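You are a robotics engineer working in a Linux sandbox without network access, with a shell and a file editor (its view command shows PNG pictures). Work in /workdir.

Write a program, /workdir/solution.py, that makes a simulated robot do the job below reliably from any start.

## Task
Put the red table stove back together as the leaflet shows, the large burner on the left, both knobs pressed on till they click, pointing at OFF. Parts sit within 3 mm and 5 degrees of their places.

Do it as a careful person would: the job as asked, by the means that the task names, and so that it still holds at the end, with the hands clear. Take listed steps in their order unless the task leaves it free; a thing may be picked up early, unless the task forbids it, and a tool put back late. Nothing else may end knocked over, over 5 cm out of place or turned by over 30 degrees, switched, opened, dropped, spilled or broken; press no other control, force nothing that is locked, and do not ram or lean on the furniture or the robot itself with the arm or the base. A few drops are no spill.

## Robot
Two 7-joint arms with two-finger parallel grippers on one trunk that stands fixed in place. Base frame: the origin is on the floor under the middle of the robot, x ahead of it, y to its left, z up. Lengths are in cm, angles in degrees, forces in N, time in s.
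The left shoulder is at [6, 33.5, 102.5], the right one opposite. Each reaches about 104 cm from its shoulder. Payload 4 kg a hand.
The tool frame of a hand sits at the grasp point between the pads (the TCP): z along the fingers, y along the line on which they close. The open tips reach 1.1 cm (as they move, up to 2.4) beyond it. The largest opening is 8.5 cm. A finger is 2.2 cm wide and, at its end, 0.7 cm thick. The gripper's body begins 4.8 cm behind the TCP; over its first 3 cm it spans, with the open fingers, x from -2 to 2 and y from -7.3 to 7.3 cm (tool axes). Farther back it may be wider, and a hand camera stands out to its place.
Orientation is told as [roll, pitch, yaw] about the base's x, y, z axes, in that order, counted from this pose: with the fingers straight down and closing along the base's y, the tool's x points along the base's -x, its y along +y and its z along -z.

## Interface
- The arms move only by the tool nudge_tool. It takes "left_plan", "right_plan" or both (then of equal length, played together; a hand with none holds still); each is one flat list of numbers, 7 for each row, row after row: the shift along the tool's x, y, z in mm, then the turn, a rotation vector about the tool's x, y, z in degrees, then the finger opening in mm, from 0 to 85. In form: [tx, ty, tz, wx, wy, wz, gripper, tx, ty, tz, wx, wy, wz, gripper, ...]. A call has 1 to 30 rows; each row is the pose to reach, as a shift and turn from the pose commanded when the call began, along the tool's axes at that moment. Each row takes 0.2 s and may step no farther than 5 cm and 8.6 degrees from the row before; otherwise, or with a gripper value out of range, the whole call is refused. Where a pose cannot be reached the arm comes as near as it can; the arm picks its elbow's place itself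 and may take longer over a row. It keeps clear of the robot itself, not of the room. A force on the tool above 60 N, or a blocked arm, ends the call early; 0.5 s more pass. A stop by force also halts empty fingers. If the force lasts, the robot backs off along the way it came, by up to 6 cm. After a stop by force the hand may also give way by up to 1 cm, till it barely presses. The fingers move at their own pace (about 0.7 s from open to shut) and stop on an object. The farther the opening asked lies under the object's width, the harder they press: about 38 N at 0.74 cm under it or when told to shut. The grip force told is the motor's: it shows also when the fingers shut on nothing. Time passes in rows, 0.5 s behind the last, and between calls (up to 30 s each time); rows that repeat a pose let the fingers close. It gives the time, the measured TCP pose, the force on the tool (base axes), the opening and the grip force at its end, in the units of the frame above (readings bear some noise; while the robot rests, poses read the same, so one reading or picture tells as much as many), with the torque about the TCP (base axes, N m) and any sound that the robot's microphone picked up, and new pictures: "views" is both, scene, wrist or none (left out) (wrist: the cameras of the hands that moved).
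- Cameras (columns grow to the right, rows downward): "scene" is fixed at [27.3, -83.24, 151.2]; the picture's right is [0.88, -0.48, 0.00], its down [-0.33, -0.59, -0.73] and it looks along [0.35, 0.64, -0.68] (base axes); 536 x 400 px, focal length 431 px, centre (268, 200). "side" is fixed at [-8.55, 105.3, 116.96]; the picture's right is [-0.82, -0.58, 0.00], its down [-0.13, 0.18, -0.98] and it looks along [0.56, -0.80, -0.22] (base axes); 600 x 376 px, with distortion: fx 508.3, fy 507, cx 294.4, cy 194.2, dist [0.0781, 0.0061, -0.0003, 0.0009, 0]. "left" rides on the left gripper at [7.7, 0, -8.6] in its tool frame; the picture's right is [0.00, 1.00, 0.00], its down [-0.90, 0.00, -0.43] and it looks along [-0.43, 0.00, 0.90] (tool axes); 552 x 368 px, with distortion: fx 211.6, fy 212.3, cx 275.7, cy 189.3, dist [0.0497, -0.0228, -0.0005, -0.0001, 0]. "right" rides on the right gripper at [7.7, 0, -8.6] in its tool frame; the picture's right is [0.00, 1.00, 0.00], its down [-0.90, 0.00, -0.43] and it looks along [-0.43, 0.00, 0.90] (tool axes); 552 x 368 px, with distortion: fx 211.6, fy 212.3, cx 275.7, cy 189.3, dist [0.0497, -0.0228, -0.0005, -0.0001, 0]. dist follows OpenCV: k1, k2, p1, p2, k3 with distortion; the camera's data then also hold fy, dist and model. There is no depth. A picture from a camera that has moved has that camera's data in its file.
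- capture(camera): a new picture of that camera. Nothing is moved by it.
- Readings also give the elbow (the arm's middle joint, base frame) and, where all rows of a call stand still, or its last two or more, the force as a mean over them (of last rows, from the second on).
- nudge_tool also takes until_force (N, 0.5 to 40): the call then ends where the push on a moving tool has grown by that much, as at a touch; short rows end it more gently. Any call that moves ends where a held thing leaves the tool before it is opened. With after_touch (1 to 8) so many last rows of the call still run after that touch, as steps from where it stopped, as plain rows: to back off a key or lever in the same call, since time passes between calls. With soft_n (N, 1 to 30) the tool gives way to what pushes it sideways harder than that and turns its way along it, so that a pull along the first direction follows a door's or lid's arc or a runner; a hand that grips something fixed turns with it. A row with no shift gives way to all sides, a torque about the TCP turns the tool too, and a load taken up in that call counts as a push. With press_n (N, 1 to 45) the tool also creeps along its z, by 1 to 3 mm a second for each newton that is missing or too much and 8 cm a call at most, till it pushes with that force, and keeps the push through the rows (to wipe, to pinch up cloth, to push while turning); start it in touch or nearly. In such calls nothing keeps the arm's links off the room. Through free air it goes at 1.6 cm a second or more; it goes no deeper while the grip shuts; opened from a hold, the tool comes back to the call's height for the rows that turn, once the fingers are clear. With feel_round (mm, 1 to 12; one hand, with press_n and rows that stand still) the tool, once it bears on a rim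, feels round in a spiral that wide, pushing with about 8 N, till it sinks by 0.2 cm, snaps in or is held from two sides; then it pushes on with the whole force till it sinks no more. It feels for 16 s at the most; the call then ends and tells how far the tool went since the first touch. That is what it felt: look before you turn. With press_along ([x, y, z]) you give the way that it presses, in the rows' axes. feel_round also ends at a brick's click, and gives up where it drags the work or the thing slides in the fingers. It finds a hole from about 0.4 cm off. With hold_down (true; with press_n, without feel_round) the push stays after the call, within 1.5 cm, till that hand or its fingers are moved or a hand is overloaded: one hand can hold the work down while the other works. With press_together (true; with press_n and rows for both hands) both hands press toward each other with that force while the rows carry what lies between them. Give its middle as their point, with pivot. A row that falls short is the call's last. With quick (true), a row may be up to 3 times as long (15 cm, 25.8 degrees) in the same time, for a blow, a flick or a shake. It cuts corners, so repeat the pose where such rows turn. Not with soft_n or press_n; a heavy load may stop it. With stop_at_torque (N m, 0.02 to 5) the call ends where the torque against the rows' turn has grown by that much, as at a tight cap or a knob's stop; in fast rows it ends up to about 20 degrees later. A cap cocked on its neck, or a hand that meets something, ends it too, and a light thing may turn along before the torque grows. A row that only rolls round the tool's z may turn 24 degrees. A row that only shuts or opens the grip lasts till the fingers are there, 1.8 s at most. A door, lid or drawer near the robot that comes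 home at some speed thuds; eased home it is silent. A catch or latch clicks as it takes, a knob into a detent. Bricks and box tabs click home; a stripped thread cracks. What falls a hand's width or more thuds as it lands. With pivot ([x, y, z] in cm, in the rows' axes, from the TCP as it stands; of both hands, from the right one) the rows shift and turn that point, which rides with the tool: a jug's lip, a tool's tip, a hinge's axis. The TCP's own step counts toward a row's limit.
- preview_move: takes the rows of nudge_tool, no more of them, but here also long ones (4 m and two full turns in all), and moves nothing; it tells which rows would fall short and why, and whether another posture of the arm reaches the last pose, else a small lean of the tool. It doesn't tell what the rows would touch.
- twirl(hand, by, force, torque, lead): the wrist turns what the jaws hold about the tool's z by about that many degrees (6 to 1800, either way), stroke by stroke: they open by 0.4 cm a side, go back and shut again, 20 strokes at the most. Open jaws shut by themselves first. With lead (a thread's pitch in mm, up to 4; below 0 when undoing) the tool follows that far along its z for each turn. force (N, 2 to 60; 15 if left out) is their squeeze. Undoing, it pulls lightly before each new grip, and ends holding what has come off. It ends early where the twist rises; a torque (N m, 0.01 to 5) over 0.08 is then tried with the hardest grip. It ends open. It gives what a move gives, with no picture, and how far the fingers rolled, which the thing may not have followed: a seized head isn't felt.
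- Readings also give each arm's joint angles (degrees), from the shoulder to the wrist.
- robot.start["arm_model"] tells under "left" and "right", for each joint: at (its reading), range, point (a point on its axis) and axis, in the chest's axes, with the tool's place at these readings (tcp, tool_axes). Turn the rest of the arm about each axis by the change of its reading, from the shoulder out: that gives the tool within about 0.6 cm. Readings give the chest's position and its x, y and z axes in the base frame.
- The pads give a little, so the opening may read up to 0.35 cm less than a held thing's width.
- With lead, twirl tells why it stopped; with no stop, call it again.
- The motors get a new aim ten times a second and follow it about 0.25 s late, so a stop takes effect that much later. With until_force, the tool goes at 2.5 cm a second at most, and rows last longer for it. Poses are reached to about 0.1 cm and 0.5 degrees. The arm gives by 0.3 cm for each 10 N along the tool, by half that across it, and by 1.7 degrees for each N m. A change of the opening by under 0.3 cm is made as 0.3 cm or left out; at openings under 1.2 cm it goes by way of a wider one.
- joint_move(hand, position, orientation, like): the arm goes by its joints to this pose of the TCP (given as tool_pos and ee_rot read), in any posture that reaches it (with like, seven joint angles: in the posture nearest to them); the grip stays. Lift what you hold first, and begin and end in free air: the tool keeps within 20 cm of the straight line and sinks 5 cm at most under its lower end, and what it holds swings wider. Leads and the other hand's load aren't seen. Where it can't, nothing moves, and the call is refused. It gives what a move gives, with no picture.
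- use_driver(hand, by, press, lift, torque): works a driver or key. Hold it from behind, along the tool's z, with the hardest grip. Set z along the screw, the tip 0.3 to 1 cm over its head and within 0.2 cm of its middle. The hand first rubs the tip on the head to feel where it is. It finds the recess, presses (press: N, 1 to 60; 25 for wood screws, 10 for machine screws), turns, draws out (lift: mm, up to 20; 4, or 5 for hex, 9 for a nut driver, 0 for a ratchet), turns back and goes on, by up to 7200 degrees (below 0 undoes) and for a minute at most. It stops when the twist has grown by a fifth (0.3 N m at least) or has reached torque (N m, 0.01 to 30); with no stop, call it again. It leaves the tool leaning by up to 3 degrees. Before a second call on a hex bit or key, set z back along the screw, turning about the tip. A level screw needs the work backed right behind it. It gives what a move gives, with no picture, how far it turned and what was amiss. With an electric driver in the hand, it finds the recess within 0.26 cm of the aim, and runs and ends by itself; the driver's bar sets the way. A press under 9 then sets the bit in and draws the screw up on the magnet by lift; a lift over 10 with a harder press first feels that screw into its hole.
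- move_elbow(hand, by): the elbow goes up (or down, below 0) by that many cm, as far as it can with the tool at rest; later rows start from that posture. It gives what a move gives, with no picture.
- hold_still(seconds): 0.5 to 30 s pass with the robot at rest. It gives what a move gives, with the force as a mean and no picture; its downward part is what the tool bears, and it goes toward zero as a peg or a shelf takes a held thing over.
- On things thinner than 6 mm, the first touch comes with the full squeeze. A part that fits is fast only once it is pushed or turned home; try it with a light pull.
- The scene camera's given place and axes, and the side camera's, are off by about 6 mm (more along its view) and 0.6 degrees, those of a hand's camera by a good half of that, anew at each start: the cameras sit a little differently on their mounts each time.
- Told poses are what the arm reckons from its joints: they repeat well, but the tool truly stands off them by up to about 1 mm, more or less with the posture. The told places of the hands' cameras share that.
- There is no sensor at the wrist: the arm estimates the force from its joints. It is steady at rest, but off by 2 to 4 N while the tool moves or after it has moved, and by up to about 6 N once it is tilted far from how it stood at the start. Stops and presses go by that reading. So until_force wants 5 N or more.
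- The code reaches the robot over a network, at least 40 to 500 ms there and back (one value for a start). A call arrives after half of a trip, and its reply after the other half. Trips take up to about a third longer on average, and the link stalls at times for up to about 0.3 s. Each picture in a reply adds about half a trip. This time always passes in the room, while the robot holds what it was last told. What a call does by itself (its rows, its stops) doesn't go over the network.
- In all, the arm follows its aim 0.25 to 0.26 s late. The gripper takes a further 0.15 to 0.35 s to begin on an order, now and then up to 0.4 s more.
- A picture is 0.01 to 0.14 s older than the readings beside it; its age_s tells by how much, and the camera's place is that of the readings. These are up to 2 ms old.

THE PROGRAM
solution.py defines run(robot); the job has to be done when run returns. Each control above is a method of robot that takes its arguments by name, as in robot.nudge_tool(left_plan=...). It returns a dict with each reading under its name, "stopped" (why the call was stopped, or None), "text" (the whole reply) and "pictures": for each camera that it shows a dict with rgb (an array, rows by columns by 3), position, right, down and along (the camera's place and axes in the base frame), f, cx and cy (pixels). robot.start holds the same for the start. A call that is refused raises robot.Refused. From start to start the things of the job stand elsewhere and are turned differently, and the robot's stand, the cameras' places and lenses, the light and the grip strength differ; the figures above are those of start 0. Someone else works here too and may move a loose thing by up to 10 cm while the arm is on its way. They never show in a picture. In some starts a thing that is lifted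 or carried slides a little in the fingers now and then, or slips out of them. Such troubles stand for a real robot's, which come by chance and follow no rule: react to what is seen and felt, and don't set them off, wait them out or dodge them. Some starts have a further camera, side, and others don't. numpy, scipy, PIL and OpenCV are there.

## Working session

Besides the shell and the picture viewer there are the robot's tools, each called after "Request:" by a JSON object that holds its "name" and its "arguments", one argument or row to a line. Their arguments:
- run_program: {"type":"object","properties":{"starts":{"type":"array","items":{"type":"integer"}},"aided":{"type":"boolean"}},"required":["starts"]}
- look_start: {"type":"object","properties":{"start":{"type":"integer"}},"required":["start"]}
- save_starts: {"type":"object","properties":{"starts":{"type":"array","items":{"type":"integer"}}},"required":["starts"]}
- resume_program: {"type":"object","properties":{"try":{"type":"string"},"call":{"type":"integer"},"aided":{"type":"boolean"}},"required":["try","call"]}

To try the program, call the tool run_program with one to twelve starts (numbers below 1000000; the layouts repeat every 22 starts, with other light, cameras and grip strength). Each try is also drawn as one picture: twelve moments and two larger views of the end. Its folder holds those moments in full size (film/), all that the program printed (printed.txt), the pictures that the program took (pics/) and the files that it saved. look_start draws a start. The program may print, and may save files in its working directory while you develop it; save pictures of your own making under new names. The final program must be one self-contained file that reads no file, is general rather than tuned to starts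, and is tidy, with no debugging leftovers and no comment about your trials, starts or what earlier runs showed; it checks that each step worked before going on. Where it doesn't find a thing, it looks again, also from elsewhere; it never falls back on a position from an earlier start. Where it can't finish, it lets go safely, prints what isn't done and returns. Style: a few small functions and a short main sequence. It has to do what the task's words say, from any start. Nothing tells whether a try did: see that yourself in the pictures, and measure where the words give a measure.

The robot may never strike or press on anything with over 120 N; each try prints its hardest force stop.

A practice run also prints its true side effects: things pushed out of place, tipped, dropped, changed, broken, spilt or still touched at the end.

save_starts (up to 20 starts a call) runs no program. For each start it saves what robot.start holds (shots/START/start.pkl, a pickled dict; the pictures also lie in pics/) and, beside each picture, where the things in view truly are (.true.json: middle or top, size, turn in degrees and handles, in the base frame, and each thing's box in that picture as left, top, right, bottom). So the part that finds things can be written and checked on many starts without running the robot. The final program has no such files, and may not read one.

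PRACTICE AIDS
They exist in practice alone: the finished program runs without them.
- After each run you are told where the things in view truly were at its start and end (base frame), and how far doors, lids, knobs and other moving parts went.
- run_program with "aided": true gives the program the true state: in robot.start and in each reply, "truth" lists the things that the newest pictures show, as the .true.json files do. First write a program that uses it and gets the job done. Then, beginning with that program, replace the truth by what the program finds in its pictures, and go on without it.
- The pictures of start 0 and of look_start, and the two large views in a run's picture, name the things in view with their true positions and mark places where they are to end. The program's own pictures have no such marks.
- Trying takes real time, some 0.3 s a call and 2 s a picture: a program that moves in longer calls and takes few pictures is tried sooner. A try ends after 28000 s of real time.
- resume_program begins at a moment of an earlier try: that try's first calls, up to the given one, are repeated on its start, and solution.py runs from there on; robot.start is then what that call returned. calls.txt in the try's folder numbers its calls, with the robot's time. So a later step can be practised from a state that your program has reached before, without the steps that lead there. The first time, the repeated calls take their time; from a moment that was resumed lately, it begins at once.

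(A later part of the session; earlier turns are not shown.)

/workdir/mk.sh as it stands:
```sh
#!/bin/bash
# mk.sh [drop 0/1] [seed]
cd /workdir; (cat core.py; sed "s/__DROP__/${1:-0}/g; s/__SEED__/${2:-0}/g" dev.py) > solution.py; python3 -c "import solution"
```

```bash
cd /workdir && cat dev.py exp1.py lg.sh s1.py rp2.py p1.py rv.py
```

```text
# ================= dev hooks (not part of the final program)
import pickle, time, sys
np.set_printoptions(precision=2, suppress=True, linewidth=200)
LOG = dict(views=[], fits=[], calls=[], truth=[])
LINES = []
STATE = dict(truth=[], n=0, t=0)
_print = print
def note(*a):
    LINES.append('[%d %.0fs] ' % (STATE['n'], STATE['t']) + ' '.join(str(x) for x in a))
def print(*a):
    note('>>>', *a)
    if 'test drop' not in a[0]: _print('[%d]' % STATE['n'], *a)
class Spy:
    def __init__(s, robot): s._r = robot; s.start = robot.start; s.Refused = robot.Refused
    def __getattr__(s, name):
        def call(**kw):
            r = getattr(s._r, name)(**kw); STATE['n'] += 1; STATE['t'] = r.get('time', STATE['t'])
            tr = r.get('truth')
            if tr:
                tr = tr['things'] if isinstance(tr, dict) else tr; names = {t['name'] for t in tr}
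                STATE['truth'] = tr + [t for t in STATE['truth'] if t['name'] not in names or ('knob' in t['name'] and sum(u['name'] == t['name'] for u in tr) < 2 and min(norm(np.array(u['centre']) - t['centre']) for u in tr if u['name'] == t['name']) > 5)]
                STATE['truth'] = STATE['truth'][:22]
            ex = [l for l in r['text'].split('\n') if l and not l.startswith(('left_', 'right_', 'chest', 'time')) and 'joints allow' not in l]
            opts = {k: v for k, v in kw.items() if 'plan' not in k and k != 'press_along'}
            if name == 'move_elbow': ex = ['ELBOW']
            if ex and name != 'capture': note('  text', opts, [e[:95] for e in ex])
            LOG['calls'].append((name, kw, {k: v for k, v in r.items() if k not in ('pictures', 'truth')}))
            return r
        return call
_vi = View.__init__
def _view_init(s, picture, mount, balance, hidden):
    _vi(s, picture, mount, balance, hidden); s.id = len(LOG['views'])
    LOG['views'].append(dict(position=picture['position'], along=picture['along'], mount=mount, balance=balance, hidden=hidden, truth=STATE['truth'], call=STATE['n']))
View.__init__ = _view_init
def _kinds(): return list(dict.fromkeys(s.kind for s in leaflet_steps()))
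def _name(shape):
    for k in _kinds():
        if k.shape is shape: return k.name, k
    for n, s in SEATS.items():
        if s is shape: return n + ' seat', None
    return 'rim', None
def _true(kind, p):
    c = [t for t in STATE['truth'] if (kind.name in t['name'] and not (kind is KNOB and 'bezel' in t['name']))]
    return min(c, key=lambda t: norm(np.array(t['centre']) - p)) if c else None
def _err(kind, pose):
    mid = apply(pose, UP * kind.height / 2); t = _true(kind, mid)
    if t is None: return ''
    off = {90: 45, 360: 90}.get(kind.period, 0)
    return 'err %s yaw %.1f lean %.1f/%s' % (mid - t['centre'], wrap(yaw_of(pose) - t['yaw'] - off, kind.period), lean_of(pose), t['tilt'])
_fit, _locate, _last = fit, locate, []
def fit(*a):
    r = _fit(*a); _last.append(r); return r
def locate(views, shape, guess, spread, pivot=None, span=20, **kw):
    del _last[:]; r = _locate(views, shape, guess, spread, pivot, span, **kw)
    p, share, _ = max(_last, key=lambda x: x[1] + (r is not None and x[0] is r)); name, kind = _name(shape); who = sys._getframe(1).f_code.co_name.replace('measure_load', 'in_hand')
    sc = likeness(views, shape, p[None])[0]; col = views[0].colour_match(shape.face, p)
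    LOG['fits'].append(dict(views=[v.id for v in views], name=name, shape=(shape.rims, shape.face, shape.spokes, shape.marks), pose=p, share=share, spread=spread, pivot=pivot, span=span, kw=kw, who=who, score=sc, guess=guess, ok=r is not None))
    if who not in ('sightings',):
        note('  fit', who, name, 'v%d' % views[0].id, 'sc %.2f sh %.2f col %.1f' % (sc, share, col), 'mv', (p - guess)[:3, 3], _err(kind, p) if kind else '', '' if r is not None else 'NONE')
    return r
def _wrap(name, show):
    f = globals()[name]
    def g(*a, **k):
        t0 = time.process_time(); r = f(*a, **k); show(r, time.process_time() - t0, *a); return r
    globals()[name] = g
_wrap('calibrate', lambda r, t, cell, arm: note('calib', arm.side, arm.mount, cell.stove[:3, 3], '%.2f' % yaw_of(cell.stove), arm.balance))
_wrap('survey', lambda r, t, cell, *a: note('survey %.1fs' % t, cell.leaflet, len(cell.loose), [(p.kind.name, p.pose[:3, 3].round(1).tolist(), _err(p.kind, p.pose)) for p in cell.loose if _true(p.kind, p.pose[:3, 3]) is None or norm(apply(p.pose, UP * p.kind.height / 2) - _true(p.kind, p.pose[:3, 3])['centre']) > .4]))
_wrap('choose_plan', lambda p, t, cell, part, *a: note('PLAN', part.kind.name, 'cost %.0f' % p.cost, p.arm.side, 'tilt', p.tilt, 'h %.0f->%.0f' % (p.pick_heading, p.place_heading), 'roll', p.grip.roll, '%.1fs' % t))
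_wrap('aim_at', lambda g, t, cell, plan, step: note('  aim', (cell.goal(step) - plan.goal)[:3, 3]))
_follow = Arm.follow
def _f(s, stances, pace=4.0, **o):
    r = _follow(s, stances, pace, **o); e = s.stance - stances[-1]
    if (o and r) or norm(e[:3]) > .4 or norm(e[3:]) > 1.5: note('  follow', sys._getframe(1).f_code.co_name, o, 'off', e, 'F', s.reading[s.side + '_contact_force'], 'w', s.width)
    return r
Arm.follow = _f
DROP = dict(on=__DROP__, armed=None, rng=np.random.default_rng(__SEED__), done=set())
def _drop(arm):
    part = arm.load.part; grip = arm.load.grip; DROP['armed'] = None; DROP['done'].add(DROP['step']); arm.unload(); arm.set_fingers(grip.opening)
    note('DROP', part.kind.name, part.pose[:3, 3]); raise Setback('test drop')
_put_on, _line_up, _carry = put_on, line_up, Cell.carry
def put_on(cell, step, part):
    DROP['step'] = step
    if DROP['on'] and step not in DROP['done'] and not DROP['armed']:
        DROP['rng'] = np.random.default_rng([__SEED__, len(DROP['done']), int(abs(part.pose[0, 3]))]); DROP['armed'] = DROP['rng'].choice(['carry', 'carry', 'carry', 'hover'])
    return _put_on(cell, step, part)
def line_up(arm, goal, heading):
    r = _line_up(arm, goal, heading)
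    if DROP['armed'] == 'hover': _drop(arm)
    return r
def _f2(s, stances, pace=4.0, **o):
    if DROP['armed'] == 'carry' and sys._getframe(1).f_code.co_name == 'carry':
        path = np.array([s.stance, *stances]); m = np.r_[0, np.cumsum(norm(np.diff(path[:, :3], axis=0), axis=1) + 1e-6)]
        cut = np.linspace(0, DROP['rng'].random() ** .6 * m[-1], 60)[1:]
        _follow(s, list(np.transpose([np.interp(cut, m, c) for c in path.T])), pace); _drop(s)
    r = _follow(s, stances, pace, **o); e = s.stance - stances[-1]
    if (o and r) or norm(e[:3]) > .4 or norm(e[3:]) > 1.5: note('  follow', sys._getframe(1).f_code.co_name, o, 'off', e, 'F', s.reading[s.side + '_contact_force'], 'w', s.width)
    return r
Arm.follow = _f2
_run = run
def run(robot):
    try: _run(Spy(robot))
    finally:
        open('log.txt', 'w').write('\n'.join(LINES) + '\n'); pickle.dump(LOG, open('log.pkl', 'wb'))

# ---- experiment: release each part near the stove's edge and look at how it lands
def _exp(robot):
    cell = Cell(robot, leaflet_steps()); get_ready(cell); survey(cell)
    rng = np.random.default_rng(int(abs(cell.loose[0].pose[0, 3]) * 100)); used = []
    order = [s for s in cell.steps if s.kind.radius < 4] + [s for s in cell.steps if s.kind.radius > 4]
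    todo = list(cell.loose)
    for step in order:
        try:
            part = max((p for p in todo if p.kind is step.kind), key=lambda p: p.pose[1, 3] * step.spot[1]); todo.remove(part)
            r = part.kind.radius; out = rng.uniform(0, r + 0.5); h = STOVE_HALF + out
            feet = [np.array([-h[0], y, 0]) for y in np.arange(-19, 20, 2.)] + [np.array([x, s * h[1], 0]) for x in np.arange(-9, 10, 2.) for s in (-1, 1)]
            feet = apply(cell.stove, np.array(feet))
            gap = [min(min(norm(f[:2] - p.pose[:2, 3]) - p.kind.radius - r for p in cell.loose if p is not part), 3) - 0.02 * norm(f - part.pose[:3, 3]) for f in feet]
            goal = upright(feet[np.argmax(gap)], yaw_of(part.pose))
            plan = choose_plan(cell, part, part.kind.turning_grips or part.kind.grips, [goal]); arm = plan.arm
            pick_up(cell, plan, part)
            cell.carry(arm, stance_of(upright(goal[:3, 3], yaw_of(part.pose) + plan.place_heading - plan.pick_heading) @ inv(arm.load.pose)))
            arm.unload(); arm.set_fingers(plan.grip.opening); arm.follow([raised(arm.stance, 7)], pace=2); part.in_doubt = True
            foot = part.pose[:3, 3]; views = look_around(cell, np.r_[foot[:2], 76 + part.kind.height], 17 + r, 0)
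            t = _true(part.kind, np.r_[foot[:2], 76])
            LOG['truth'].append(dict(name=part.kind.name, views=[v.id for v in views], pose=part.pose, true=t, stove=cell.stove))
            _print('%s out %.1f: tilt %s z %.1f moved %.1f' % (part.kind.name, out, t['tilt'], t['centre'][2], norm(foot[:2] - t['centre'][:2])))
            part.pose = upright(np.r_[t['centre'][:2], t['centre'][2] - part.kind.height / 2 + (r if t['tilt'] > 20 else 0)]); part.in_doubt = False
        except (Setback, ValueError) as e:
            _print(step.name, e); free_hands(cell)
_run = _exp
#!/bin/bash
# lg.sh run from to
awk -F'[][ ]' -v a=$2 -v b=$3 '$2>=a && $2<=b' runs/$1/log.txt | sed 's/burner //; s/drip //; s/yaw -\?0.0 //; s/np.float64//g; s/  */ /g' | cut -c1-${4:-190}
"""offline test of search on logged fallen parts. s1.py runs [filter]"""
from rv import *
import time
class FakeCell(Cell):
    def __init__(s,stove,loose): s.arms=[]; s.stove=stove; s.loose=loose; s.placed={}; s.leaflet=None
ims=[]
for rn in sys.argv[1].split(','):
    R=Run(rn)
    for e in R.L['truth']:
        t=e['true']
        if t['centre'][2]<70 or (len(sys.argv)>2 and not any(w in e['name'] for w in sys.argv[2].split(','))): continue
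        vs=[R.view(i) for i in e['views']]; part=Part(KINDS[e['name']],e['pose'],True); cell=FakeCell(e['stove'],[part])
        core.look_around=lambda *a: vs; out=[]; w=core.ways_to_lie
        def ww(*a): r=list(w(*a)); out.extend(r); return r
        core.ways_to_lie=ww; t0=time.time(); core.search(cell,part,0); core.ways_to_lie=w
        mid=apply(part.pose,UP*part.kind.height/2); L=lean_of(part.pose); L=180-L if part.kind.upside_down else L
        print(rn[-7:],e['name'].replace('burner ',''),'true',t['tilt'],'moved %.1f'%norm((e['pose'][:2,3]-t['centre'][:2])),'NONE' if part.in_doubt else '-> %.0f err %s'%(L,mid-t['centre']),[('%.0f'%a+'UD'[p.kind.upside_down]+'%.0f'%lean_of(p.pose)) for a,p in sorted(out,key=lambda o:-o[0])[:3]],'%.0fs'%(time.time()-t0),flush=True)
        if 'knob' in e['name'] and not part.in_doubt:
            for v in vs:
                im=crop(v,mid,3.5,210,mask=False); c=v.pixel(mid); k=210/2/(3.5*v.picture['f']/((mid-v.eye)@v.axes[2]))
                for q in (v.pixel(apply(part.pose,KNOB_BODY[:,:3]))-c)*k+105: cv2.circle(im,(int(q[0]),int(q[1])),1,(0,255,0),-1)
                ims.append(label(im,'%s %.0f %.2f'%(t['tilt'],L,v.colour_match(KNOB_BODY,part.pose))))
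if ims: tile(ims,6,'tmp/a.png')
"""replay in_hand fits anchored at the first grasp. rp2.py runs filter"""
from rp import *
import collections,time
st=collections.defaultdict(list); allr=[]
for rn in sys.argv[1].split(','):
    R=Run(rn); first=None; prev=None
    for f in R.L['fits']:
        if f['who']=='pick_up': first=None
        if f['who']!='in_hand' or (len(sys.argv)>2 and not any(w in f['name'] for w in sys.argv[2].split(','))): continue
        v=R.L['views'][f['views'][0]]; side=R.L['calls'][v['call']-1][1]['camera']; rd=[c[2] for c in R.L['calls'][:v['call']] if side+'_tool_pos' in c[2]][-1]
        hand=make_pose(rd[side+'_tool_pos'],Rotation.from_euler('xyz',rd[side+'_ee_rot'],degrees=True).as_matrix()*[-1,1,-1])
        if first is None: first=inv(hand)@f['guess']
        k=KINDS[f['name']]; g=k.grips[0] if rd[side+'_gripper_width']<3 or k is not KNOB else k.turning_grips[0]
        t0=time.time(); views,sh,p,share,e=replay(R,f,spread=g.play,guess=hand@first); 
        st[f['name'].replace('large ','').replace('small ','')].append((share,e,time.time()-t0))
        r=np.abs(sh.rims[:,:2]).max()
        allr.append((share-2*max(0,norm(e[:3])-.15),[label(crop(v,p[:3,3]+UP,r*1.25+1.2,320,sh,p),f"{rn[-7:]} v{v.id} {share:.2f} {e[:4]}") for v in views]))
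for k,v in sorted(st.items()):
    E=np.array([e for _,e,_ in v]); print(k,len(v),'share',np.sort([s for s,_,_ in v])[:5],'mean %s max %s'%(E.mean(0),np.abs(E).max(0)),'%.1fs'%np.mean([t for *_,t in v]))
tile([i for _,ims in sorted(allr,key=lambda a:a[0])[:12] for i in ims][:12],4,'tmp/a.png')
import core, json, glob, time, numpy as np
from core import *
class R: start={}
kinds=list(dict.fromkeys(s.kind for s in leaflet_steps()))
def layout(i):
    T={}
    for f in glob.glob(f'shots/{i}/pics/*.true.json'):
        d=json.load(open(f))
        for t in (d['things'] if isinstance(d,dict) else d):
            if 'centre' in t: T[t['name']+str(t['centre'])]=t
    return list(T.values())
if __name__=='__main__':
  for i in range(22):
    T=layout(i); cell=Cell(R); S=[t for t in T if 'table stove' in t['name']]
    if not S: continue
    S=S[0]['centre']; cell.stove=upright([*S[:2],80])
    cell.leaflet=(14.5,-21,21)
    for t in T:
        for k in kinds:
            if k.name in t['name'] and not(k is KNOB and 'bezel' in t['name']): cell.loose.append(Part(k,upright([*t['centre'][:2],74],t['yaw']+{90:45,360:90}.get(k.period,0))))
    out=[];t0=time.time(); n=len(cell.loose)
    for step in leaflet_steps():
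        goal=cell.stove@upright(step.spot+step.kind.level*UP,step.yaw); parts=[p for p in cell.loose if p.kind is step.kind]
        if not parts: out.append('-'); continue
        part=max(parts,key=lambda p:p.pose[1,3]*step.spot[1]); s=''
        for it in range(3):
            p=choose_plan(cell,part,step.kind.grips,[goal])
            if p.cost<100: break
            d=choose_plan(cell,part,step.kind.turning_grips or step.kind.grips,handy_spots(cell,part,goal))
            if d.cost>p.cost-60: break
            s+='(%s%d:%.0f)'%(d.arm.side[0],d.tilt,d.cost); part.pose=upright(d.goal[:3,3],yaw_of(part.pose)+d.place_heading-d.pick_heading)
        out.append(s+'%s%d:%.0f'%(p.arm.side[0],p.tilt,p.cost)); cell.loose.remove(part); cell.placed[step]=Part(step.kind,goal)
    print(i,n,'%.0fs'%(time.time()-t0),' '.join(out),flush=True)
"""Offline access to a run's views. usage: rv.py run out view...  (draws fits of those views)"""
import sys, glob, json, pickle, numpy as np, cv2
from PIL import Image
import core
from core import *
np.set_printoptions(precision=2,suppress=True,linewidth=200)
KINDS={k.name:k for k in dict.fromkeys(s.kind for s in leaflet_steps())}
def rundir(r):
    g=glob.glob(f'runs/{r}') or sorted(glob.glob(f'runs/{r}*')); return g[0]
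class Run:
    def __init__(s,r):
        s.d=rundir(r); s.L=pickle.load(open(s.d+'/log.pkl','rb')); s.cache={}
        s.pics=[(f,json.load(open(f))) for f in sorted(glob.glob(s.d+'/pics/*.json')) if 'true' not in f and ('left' in f or 'right' in f)]
        s.order={}; k=-1; last=None; s.files=[]
        for v in s.L['views']:
            if v['call']!=last:
                j=k+1
                while j<len(s.pics) and norm(np.array(s.pics[j][1]['position'])-v['position'])>0.02: j+=1
                if j<len(s.pics): k=j
            last=v['call']; s.files.append(s.pics[k])
    def picture(s,i):
        f,c=s.files[i]; c=dict(c); c['rgb']=np.array(Image.open(f[:-5]+'.png').convert('RGB')); return c
    def view(s,i):
        v=s.L['views'][i]; w=View(s.picture(i),v['mount'],v['balance'],v['hidden']); w.id=i; w.truth=v['truth']; return w
def crop(v,centre,half,size=300,shape=None,pose=None,mask=True,gain=1,extra=()):
    c=v.pixel(np.array(centre[:3])); h=half*v.picture['f']/((centre[:3]-v.eye)@v.axes[2]); k=size/2/h
    M=np.array([[k,0,size/2-k*c[0]],[0,k,size/2-k*c[1]]])
    im=v.rgb*gain
    if mask: im=im+(1-v.seen[...,None])*np.float32([0,0,60])
    im=np.uint8(np.clip(cv2.warpAffine(np.float32(im),M,(size,size),flags=cv2.INTER_CUBIC),0,255))
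    for sh,po,col in ([(shape,pose,(0,255,0))] if shape is not None else [])+list(extra):
        P,_=v.outline(np.r_[sh.rims,sh.spokes],po)
        for q in v.pixel(P)@M[:,:2].T+M[:,2]: cv2.circle(im,(int(round(q[0]*16)),int(round(q[1]*16))),14,col,-1,cv2.LINE_AA,4)
    return im
def label(im,t):
    cv2.putText(im,t,(3,12),0,0.42,(255,255,0),1,cv2.LINE_AA); return im
def tile(ims,cols,out):
    h,w=max(i.shape[0] for i in ims),max(i.shape[1] for i in ims); W=np.zeros((h*((len(ims)+cols-1)//cols),w*cols,3),np.uint8)
    for k,i in enumerate(ims): W[k//cols*h:k//cols*h+i.shape[0],k%cols*w:k%cols*w+i.shape[1]]=i
    Image.fromarray(W).save(out)
def shape_of(name):
    if name in KINDS: return KINDS[name].shape
    if 'seat' in name: return SEATS[name.split()[0]]
if __name__=='__main__':
    R=Run(sys.argv[1]); ims=[]
    for i in map(int,sys.argv[3:]):
        v=R.view(i); fs=[f for f in R.L['fits'] if i in f['views'] and f['who']!='sightings']
        if not fs: ims.append(label(cv2.resize(R.picture(i)['rgb'],(320,213)),f'v{i}'))
        for f in fs[:2]:
            sh=Shape(*f['shape']) if 'shape' in f else shape_of(f['name']); r=np.abs(sh.rims[:,:2]).max() if sh else 7
            ims.append(label(crop(v,f['pose'][:3,3]+UP,r*1.25+1.2,320,sh,f['pose']),f"v{i} {f['who']} {f['name']} {f['share']:.2f}"))
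    tile(ims,4,sys.argv[2])
```

```bash
cd /workdir && sed -i 's/cell=Cell(R);/cell=Cell(R,leaflet_steps());/; s/handy_spots(cell,part,goal))/[upright(s_,yaw_of(goal)) for s_ in handy_spots(cell,part,(part.middle+goal[:3,3])\/2)])/' p1.py && (timeout 550 python3 p1.py > tmp/p1.out 2>&1 &) ; cat rp.py; timeout 500 python3 rp2.py 017_start8 ring; sleep 60; cat tmp/p1.out
```

```text
"""replay logged fits with the current core. rp.py run [filter] [worst N picture]"""
from rv import *
import core
SHAPES={**{k:v.shape for k,v in KINDS.items()},'large seat':SEATS['large'],'small seat':SEATS['small']}
OVR={'is_home':(0.15,0.15,0.02,0.3,0.3,5)}
def replay(R,f,spread=None,guess=None):
    views=[R.view(i) for i in f['views']]; sh=SHAPES.get(f['name']) or Shape(*f['shape']); res=[]; ff=core.fit
    def g(*a): r=ff(*a); res.append(r); return r
    core.fit=g; r=core.locate(views,sh,f['guess'] if guess is None else guess,spread or OVR.get(f['who'],f['spread']),f['pivot'],f['span'],**f.get('kw',{})); core.fit=ff
    p,share,_=max(res,key=lambda x:x[1]+(x[0] is r)); e=None; k=KINDS.get(f['name'])
    if k:
        c=[t for t in views[-1].truth if k.name in t['name'] and not(k is KNOB and 'bezel' in t['name'])]; mid=apply(p,UP*k.height/2)
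        if c: t=min(c,key=lambda t:norm(mid-t['centre'])); e=np.r_[mid-t['centre'],lean_of(p)-t['tilt'],wrap(yaw_of(p)-t['yaw']-{90:45,360:90}.get(k.period,0),k.period)]
    return views,sh,p,share,e
if __name__=='__main__':
    import collections; st=collections.defaultdict(list); allr=[]
    for rn in sys.argv[1].split(','):
        R=Run(rn)
        for f in R.L['fits']:
            if f['who'] in('sightings','find_stove') or (len(sys.argv)>2 and not any(w in f['who']+' '+f['name'] for w in sys.argv[2].split(','))): continue
            views,sh,p,share,e=replay(R,f); st[f['who'],f['name'].replace('large ','').replace('small ','')].append((share,e))
            r=np.abs(sh.rims[:,:2]).max()
            allr.append((share-(0 if e is None else 2*max(0,norm(e[:3])-.15)),[label(crop(v,p[:3,3]+UP,r*1.25+1.2,320,sh,p),f"{rn[-7:]} v{v.id} {f['who']} {share:.2f} {'' if e is None else e[:3]}") for v in views]))
    for k,v in sorted(st.items()):
        E=np.array([e for _,e in v if e is not None]); print(k,len(v),'share',np.sort([s for s,_ in v])[:5],'' if not len(E) else 'mean %s max %s'%(E.mean(0),np.abs(E).max(0)))
    tile([i for _,ims in sorted(allr,key=lambda a:a[0])[:12] for i in ims][:12],4,'tmp/a.png')
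drip ring 51 share [0.81 0.87 0.87 0.87 0.88] mean [ 0.12 -0.14 -0.01 -1.02  0.  ] max [0.22 0.61 0.42 2.37 0.  ] 0.5s
2 14 39s l15:3 r15:1 l20:7 r15:3 l20:4 r15:1 r20:4 r15:1 l35:15 r15:8 l15:4 r15:4 (l20:21)r15:6 (r15:17)r15:3
3 14 28s l15:4 r15:2 l20:4 r15:1 l20:5 r15:1 l20:3 r15:1 l25:9 r15:6 l15:9 r15:1 l15:12 r15:7
```

View /workdir/tmp/a.png

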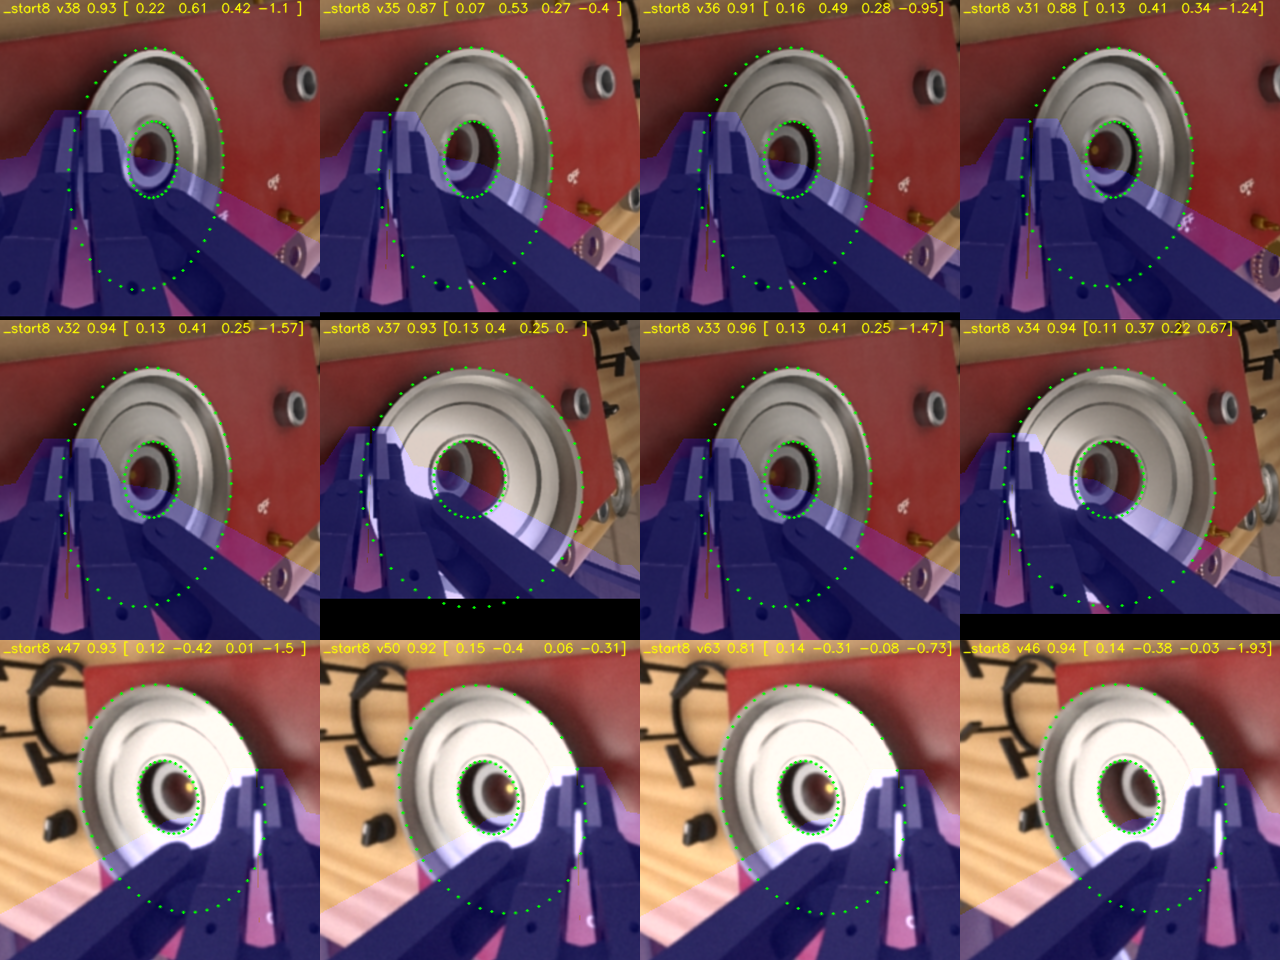

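```bash
cd /workdir && grep -n "ring" runs/017_start8*/log.txt | sed 's/burner //; s/drip //; s/yaw -\?0.0 //; s/np.float64//g; s/  */ /g' | cut -c1-170 | head -60
```

```text
6:[46 93s] PLAN large ring cost 12 left tilt 30 h 30->-30 roll 18 2.3s
9:[51 125s] fit pick_up large ring v24 sc 0.54 sh 0.89 col 1.0 mv [-0.06 -0.07 0. ] err [-0.02 -0.04 0.01] lean 0.0/0 
11:[57 136s] fit in_hand large ring v25 sc 0.67 sh 0.95 col 0.9 mv [0.21 0.15 0.05] err [ 0.03 -0.03 -0.08] lean 0.7/1 
12:[59 142s] DROP large ring [63.73 14.94 79.93]
13:[59 142s] >>> large ring: test drop; looking again
14:[65 149s] fit search large ring v26 sc 0.74 sh 1.00 col 1.0 mv [ 0.01 0.1 -0.13] err [0.04 0.04 0.14] lean 0.3/0 
15:[65 149s] PLAN large ring cost 12 left tilt 30 h -45->-15 roll -18 4.9s
19:[70 170s] fit pick_up large ring v29 sc 0.78 sh 1.00 col 1.0 mv [-0.07 -0.02 0. ] err [-0.03 0.03 0.14] lean 0.3/0 
20:[77 181s] fit in_hand large ring v30 sc 0.51 sh 0.90 col 0.9 mv [-0.08 0.35 -0.56] err [0.12 0.21 0.17] lean 4.7/5 
21:[79 186s] fit in_hand large ring v31 sc 0.52 sh 0.90 col 0.9 mv [-0.45 0.53 -1.24] err [0.13 0.41 0.33] lean 6.7/8 
22:[82 190s] fit in_hand large ring v32 sc 0.57 sh 0.94 col 0.9 mv [-0.52 0.43 -1.39] err [0.14 0.41 0.25] lean 0.5/2 
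23:[83 190s] fit in_hand large ring v33 sc 0.56 sh 0.94 col 0.9 mv [-0.52 0.43 -1.4 ] err [0.13 0.41 0.25] lean 0.4/2 
24:[85 194s] fit in_hand large ring v34 sc 0.52 sh 0.94 col 0.9 mv [-0.79 0.4 0.67] err [0.12 0.37 0.22] lean 17.7/17 
25:[87 197s] fit in_hand large ring v35 sc 0.54 sh 0.87 col 0.9 mv [-0.85 0.58 -1.23] err [0.07 0.53 0.27] lean 0.7/1 
26:[89 199s] fit in_hand large ring v36 sc 0.53 sh 0.93 col 0.9 mv [-0.82 0.57 -1.25] err [0.16 0.49 0.28] lean 0.0/1 
27:[91 202s] fit in_hand large ring v37 sc 0.54 sh 0.93 col 0.9 mv [-1.13 0.65 1.21] err [0.15 0.39 0.25] lean 21.9/22 
28:[93 205s] fit in_hand large ring v38 sc 0.46 sh 0.93 col 0.9 mv [-0.92 0.9 -2.04] err [0.23 0.59 0.4 ] lean 7.8/9 
30:[94 207s] >>> large ring: it slipped out of the fingers; looking again
31:[101 220s] fit search large ring v39 sc 0.67 sh 0.92 col 1.0 mv [-0.41 -1.7 0.75] err [ 0.13 -0.07 0.12] lean 9.6/11 
32:[101 220s] PLAN large ring cost 5 right tilt 20 h 15->-0 roll 18 4.8s
33:[103 232s] fit pick_up large ring v41 sc 0.68 sh 0.99 col 1.0 mv [-0.02 0. -0. ] err [ 0.11 -0.07 0.11] lean 9.6/11 
34:[110 244s] fit in_hand large ring v42 sc 0.66 sh 0.94 col 0.9 mv [-0.38 -0.23 -0.58] err [ 0.18 -0.34 -0.02] lean 8.6/8 
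35:[112 247s] fit in_hand large ring v43 sc 0.65 sh 0.96 col 0.9 mv [-0.5 -0.17 -0.53] err [ 0.08 -0.31 -0. ] lean 0.3/1 
36:[114 249s] fit in_hand large ring v44 sc 0.62 sh 0.93 col 0.9 mv [-0.5 -0.17 -0.57] err [ 0.15 -0.37 0. ] lean 0.4/1 
37:[116 252s] fit in_hand large ring v45 sc 0.70 sh 0.92 col 0.9 mv [-0.7 -0.08 1.1 ] err [ 0.15 -0.29 -0.09] lean 14.2/16 
38:[118 255s] fit in_hand large ring v46 sc 0.67 sh 0.96 col 0.9 mv [-0.6 -0.16 -0.35] err [ 0.14 -0.38 -0.03] lean 2.1/4 
39:[120 257s] fit in_hand large ring v47 sc 0.64 sh 0.91 col 0.9 mv [-0.6 -0.17 -0.39] err [ 0.12 -0.41 0.01] lean 0.6/2 
41:[122 260s] fit in_hand large ring v48 sc 0.63 sh 0.92 col 0.9 mv [-0.79 -0.1 1.28] err [ 0.1 -0.32 0.03] lean 16.0/16 
43:[124 263s] fit in_hand large ring v49 sc 0.69 sh 0.94 col 0.9 mv [-0.67 -0.16 -0.3 ] err [ 0.13 -0.36 -0.04] lean 1.2/3 
44:[126 265s] fit in_hand large ring v50 sc 0.66 sh 0.91 col 0.9 mv [-0.66 -0.17 -0.34] err [ 0.15 -0.4 0.06] lean 0.6/1 
45:[128 268s] fit in_hand large ring v51 sc 0.68 sh 0.90 col 0.9 mv [-0.84 -0.08 1.29] err [ 0.13 -0.23 -0.06] lean 14.0/16 
46:[129 271s] >>> large ring: it did not go in; looking again
47:[142 294s] fit search large ring v52 sc 0.69 sh 0.95 col 1.0 mv [0.09 0.2 0.72] err [ 0.1 -0.07 0.09] lean 9.7/11 
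48:[142 294s] PLAN large ring cost 5 right tilt 20 h 15->-0 roll 18 3.2s
49:[144 304s] fit pick_up large ring v54 sc 0.69 sh 0.99 col 1.0 mv [ 0. -0.01 -0. ] err [ 0.1 -0.08 0.09] lean 9.7/11 
50:[149 313s] fit in_hand large ring v55 sc 0.72 sh 0.91 col 0.9 mv [-0.3 -0.24 -0.8 ] err [ 0.1 -0.26 -0.1 ] lean 7.1/8 
51:[151 316s] fit in_hand large ring v56 sc 0.72 sh 0.93 col 0.9 mv [-0.4 -0.17 -0.79] err [ 0.1 -0.29 -0.13] lean 0.7/1 
52:[153 318s] fit in_hand large ring v57 sc 0.68 sh 0.91 col 0.9 mv [-0.39 -0.16 -0.79] err [ 0.12 -0.28 -0.07] lean 0.3/1 
53:[155 321s] fit in_hand large ring v58 sc 0.69 sh 0.90 col 0.9 mv [-0.64 -0.09 0.63] err [ 0.13 -0.18 -0.09] lean 12.7/15 
54:[157 324s] fit in_hand large ring v59 sc 0.71 sh 0.93 col 0.9 mv [-0.52 -0.15 -0.59] err [ 0.09 -0.24 -0.07] lean 2.0/3 
55:[160 327s] fit in_hand large ring v60 sc 0.67 sh 0.89 col 0.9 mv [-0.54 -0.18 -0.6 ] err [ 0.07 -0.23 -0.05] lean 0.6/1 
58:[162 330s] fit in_hand large ring v61 sc 0.68 sh 0.88 col 0.9 mv [-0.69 -0.08 0.71] err [ 0.16 -0.24 -0.13] lean 11.4/13 
59:[164 333s] fit in_hand large ring v62 sc 0.71 sh 0.91 col 0.9 mv [-0.59 -0.16 -0.44] err [ 0.14 -0.3 0.02] lean 1.2/3 
60:[167 337s] fit in_hand large ring v63 sc 0.61 sh 0.81 col 0.9 mv [-0.58 -0.17 -0.46] err [ 0.14 -0.31 -0.08] lean 0.2/1 
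61:[169 340s] fit in_hand large ring v64 sc 0.69 sh 0.90 col 0.9 mv [-0.72 -0.07 0.85] err [ 0.1 -0.17 -0.12] lean 11.8/14 
62:[170 343s] >>> large ring: it did not go in; looking again
63:[183 364s] fit search large ring v65 sc 0.68 sh 0.93 col 1.0 mv [0.02 0.16 0.73] err [ 0.13 -0.03 0.1 ] lean 9.7/11 
64:[183 364s] PLAN large ring cost 5 right tilt 20 h 15->-0 roll 18 2.1s
65:[185 371s] fit pick_up large ring v67 sc 0.69 sh 0.98 col 1.0 mv [ 0.01 -0.02 -0. ] err [ 0.14 -0.05 0.09] lean 9.7/11 
66:[190 380s] fit in_hand large ring v68 sc 0.70 sh 0.93 col 0.9 mv [-0.08 -0.16 -0.82] err [ 0.14 -0.23 -0.07] lean 8.3/8 
67:[192 383s] fit in_hand large ring v69 sc 0.71 sh 0.93 col 0.9 mv [-0.31 -0.16 -0.81] err [ 0.14 -0.26 0. ] lean 1.1/1 
68:[194 386s] fit in_hand large ring v70 sc 0.67 sh 0.95 col 0.9 mv [-0.24 -0.15 -0.84] err [ 0.08 -0.32 -0.02] lean 0.9/1 
69:[199 393s] fit in_hand large ring v71 sc 0.70 sh 0.90 col 0.9 mv [-0.49 -0.07 0.67] err [ 0.14 -0.21 -0.1 ] lean 13.6/16 
70:[201 396s] fit in_hand large ring v72 sc 0.66 sh 0.93 col 0.9 mv [-0.41 -0.13 -0.58] err [ 0.14 -0.29 -0.06] lean 2.0/3 
71:[203 398s] fit in_hand large ring v73 sc 0.66 sh 0.91 col 0.9 mv [-0.36 -0.14 -0.6 ] err [ 0.15 -0.3 -0.04] lean 0.4/1 
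72:[205 401s] fit in_hand large ring v74 sc 0.68 sh 0.88 col 0.9 mv [-0.64 -0.08 1.06] err [ 0.13 -0.18 -0.15] lean 14.6/17 
73:[207 404s] fit in_hand large ring v75 sc 0.71 sh 0.93 col 0.9 mv [-0.47 -0.14 -0.49] err [ 0.12 -0.36 -0.06] lean 1.2/3 
74:[210 408s] fit in_hand large ring v76 sc 0.66 sh 0.94 col 0.9 mv [-0.46 -0.16 -0.5 ] err [ 0.16 -0.28 -0.01] lean 0.6/1 
75:[212 411s] fit in_hand large ring v77 sc 0.70 sh 0.88 col 0.9 mv [-0.65 -0.07 1.03] err [ 0.09 -0.24 -0.12] lean 13.6/16 
76:[213 414s] >>> large ring: it did not go in; looking again
```

```bash
cd /workdir && cp core.py core_v019.py && ./mk.sh 0 && cat tmp/p1.out
```

```text
2 14 39s l15:3 r15:1 l20:7 r15:3 l20:4 r15:1 r20:4 r15:1 l35:15 r15:8 l15:4 r15:4 (l20:21)r15:6 (r15:17)r15:3
3 14 28s l15:4 r15:2 l20:4 r15:1 l20:5 r15:1 l20:3 r15:1 l25:9 r15:6 l15:9 r15:1 l15:12 r15:7
5 14 27s l15:1 r15:1 l15:1 r15:1 l15:2 r15:2 l20:4 r15:1 l15:5 r15:6 l15:10 r15:1 l15:4 r20:8
```

Request:
{"name": "run_program", "arguments": {
  "starts": [301,302],
  "aided": true
}}

```text
start 301: the program ran to its end; ended at 1227 s after 532 calls; force stops 0; side effects: none; picture: runs/019_start301/film.png
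truly, at the start (base frame, cm): large drip ring middle [61.4, 41.6, 74.6], turned -109.0 degrees; large burner cup middle [56.3, 26.2, 75.4], turned 149.0 degrees; large burner crown middle [52.4, -20.7, 74.8], turned -92.0 degrees; large burner cap middle [53.5, 0.4, 74.6], turned -89.0 degrees; large pan support middle [81.1, 28.2, 76.7], turned 36.0 degrees; stove knob bezel middle [64.7, 22.2, 74.4], turned 89.0 degrees; small drip ring middle [70.1, -42.8, 74.6], turned 93.0 degrees; small burner cup middle [56.6, -35.0, 75.4], turned -91.0 degrees; small burner crown middle [57.6, 10.6, 74.8], turned 139.0 degrees; small burner cap middle [58.2, -7.1, 74.6], turned -169.0 degrees; small pan support middle [88.3, -33.9, 76.7], turned 68.0 degrees; stove knob bezel middle [65.2, -31.2, 74.4], turned -65.0 degrees; black stove knob middle [73.7, 44.3, 75.2], turned -31.0 degrees; black stove knob middle [61.7, -57.5, 75.2], turned 5.0 degrees
truly, at the end (base frame, cm): large drip ring middle [76.8, 5.5, 80.6], turned -176.0 degrees; large burner cup middle [76.9, 5.4, 81.6], turned 150.0 degrees; large burner crown middle [76.9, 5.5, 83.1], turned -77.0 degrees; large burner cap middle [76.9, 5.6, 84.0], turned -89.0 degrees; large pan support middle [76.8, 5.5, 83.0], turned 0.0 degrees; stove knob bezel middle [65.7, -1.0, 80.4], turned 134.0 degrees; small drip ring middle [76.7, -15.5, 80.6], turned 116.0 degrees; small burner cup middle [76.8, -15.5, 81.6], turned -77.0 degrees; small burner crown middle [76.8, -15.4, 83.1], turned 139.0 degrees; small burner cap middle [76.8, -15.5, 84.0], turned -169.0 degrees; small pan support middle [76.7, -15.4, 83.0], turned 90.0 degrees; stove knob bezel middle [65.7, -9.0, 80.4], turned -110.0 degrees; black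 stove knob middle [65.7, -1.0, 82.1], turned -90.0 degrees; black stove knob middle [65.7, -9.0, 82.1], turned -90.0 degrees
[78] large drip ring: it did not go in; looking again
[150] small drip ring: it did not go in; looking again
[194] small drip ring: it did not go in; looking again
[532] The stove is together.

start 302: the program ran to its end; ended at 802 s after 256 calls; force stops 0; side effects: none; picture: runs/019_start302/film.png
truly, at the start (base frame, cm): large drip ring middle [62.9, 41.0, 74.6], turned 20.0 degrees; large burner cup middle [56.3, 25.0, 75.4], turned -34.0 degrees; large burner crown middle [54.6, -11.1, 74.8], turned -122.0 degrees; large burner cap middle [53.5, 6.6, 74.6], turned -90.0 degrees; large pan support middle [82.0, 44.2, 76.7], turned -127.0 degrees; stove knob bezel middle [79.1, 30.1, 74.4], turned 164.0 degrees; small drip ring middle [60.1, -36.6, 74.6], turned -28.0 degrees; small burner cup middle [51.6, -22.2, 75.4], turned -90.0 degrees; small burner crown middle [53.2, 16.6, 74.8], turned 160.0 degrees; small burner cap middle [58.6, -0.9, 74.6], turned -88.0 degrees; small pan support middle [81.5, -29.0, 76.7], turned 61.0 degrees; stove knob bezel middle [65.9, -21.0, 74.4], turned -141.0 degrees; black stove knob middle [67.0, 57.9, 75.2], turned -17.0 degrees; black stove knob middle [72.6, -48.6, 75.2], turned -40.0 degrees; red table stove middle [74.0, 5.0, 77.9], turned -90.0 degrees
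truly, at the end (base frame, cm): large drip ring middle [76.8, 15.6, 80.6], turned 5.0 degrees; large burner cup middle [76.8, 15.5, 81.6], turned -34.0 degrees; large burner crown middle [76.9, 15.5, 83.1], turned -92.0 degrees; large burner cap middle [52.7, 9.5, 74.6], turned -90.0 degrees; large pan support middle [82.0, 44.2, 76.7], turned -127.0 degrees; stove knob bezel middle [79.1, 30.1, 74.4], turned 164.0 degrees; small drip ring middle [76.9, -5.6, 80.6], turned -2.0 degrees; small burner cup middle [76.8, -5.5, 81.6], turned -90.0 degrees; small burner crown middle [53.2, 16.6, 74.8], turned 160.0 degrees; small burner cap middle [58.6, -0.9, 74.6], turned -88.0 degrees; small pan support middle [81.5, -29.0, 76.7], turned 61.0 degrees; stove knob bezel middle [65.9, -21.0, 74.4], turned -141.0 degrees; black stove knob middle [67.0, 57.9, 75.2], turned -17.0 degrees; black stove knob middle [72.6, -48.6, 75.2], turned -40.0 degrees
[171] small burner crown: it is not where it was; looking again
[183] small burner crown: it is not where it was; looking again
[195] small burner crown: it is not where it was; looking again
[207] small burner crown: it is not where it was; looking again
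[219] small burner crown: it is not where it was; looking again
[231] small burner crown: it is not where it was; looking again
[243] small burner crown: it is not where it was; looking again
[255] small burner crown: it is not where it was; looking again
[255] Stopping: the small burner crown could not be put on
[256] Not done: small burner crown, large burner cap, small burner cap, large pan support, small pan support, left bezel, right bezel, left knob, right knob
```

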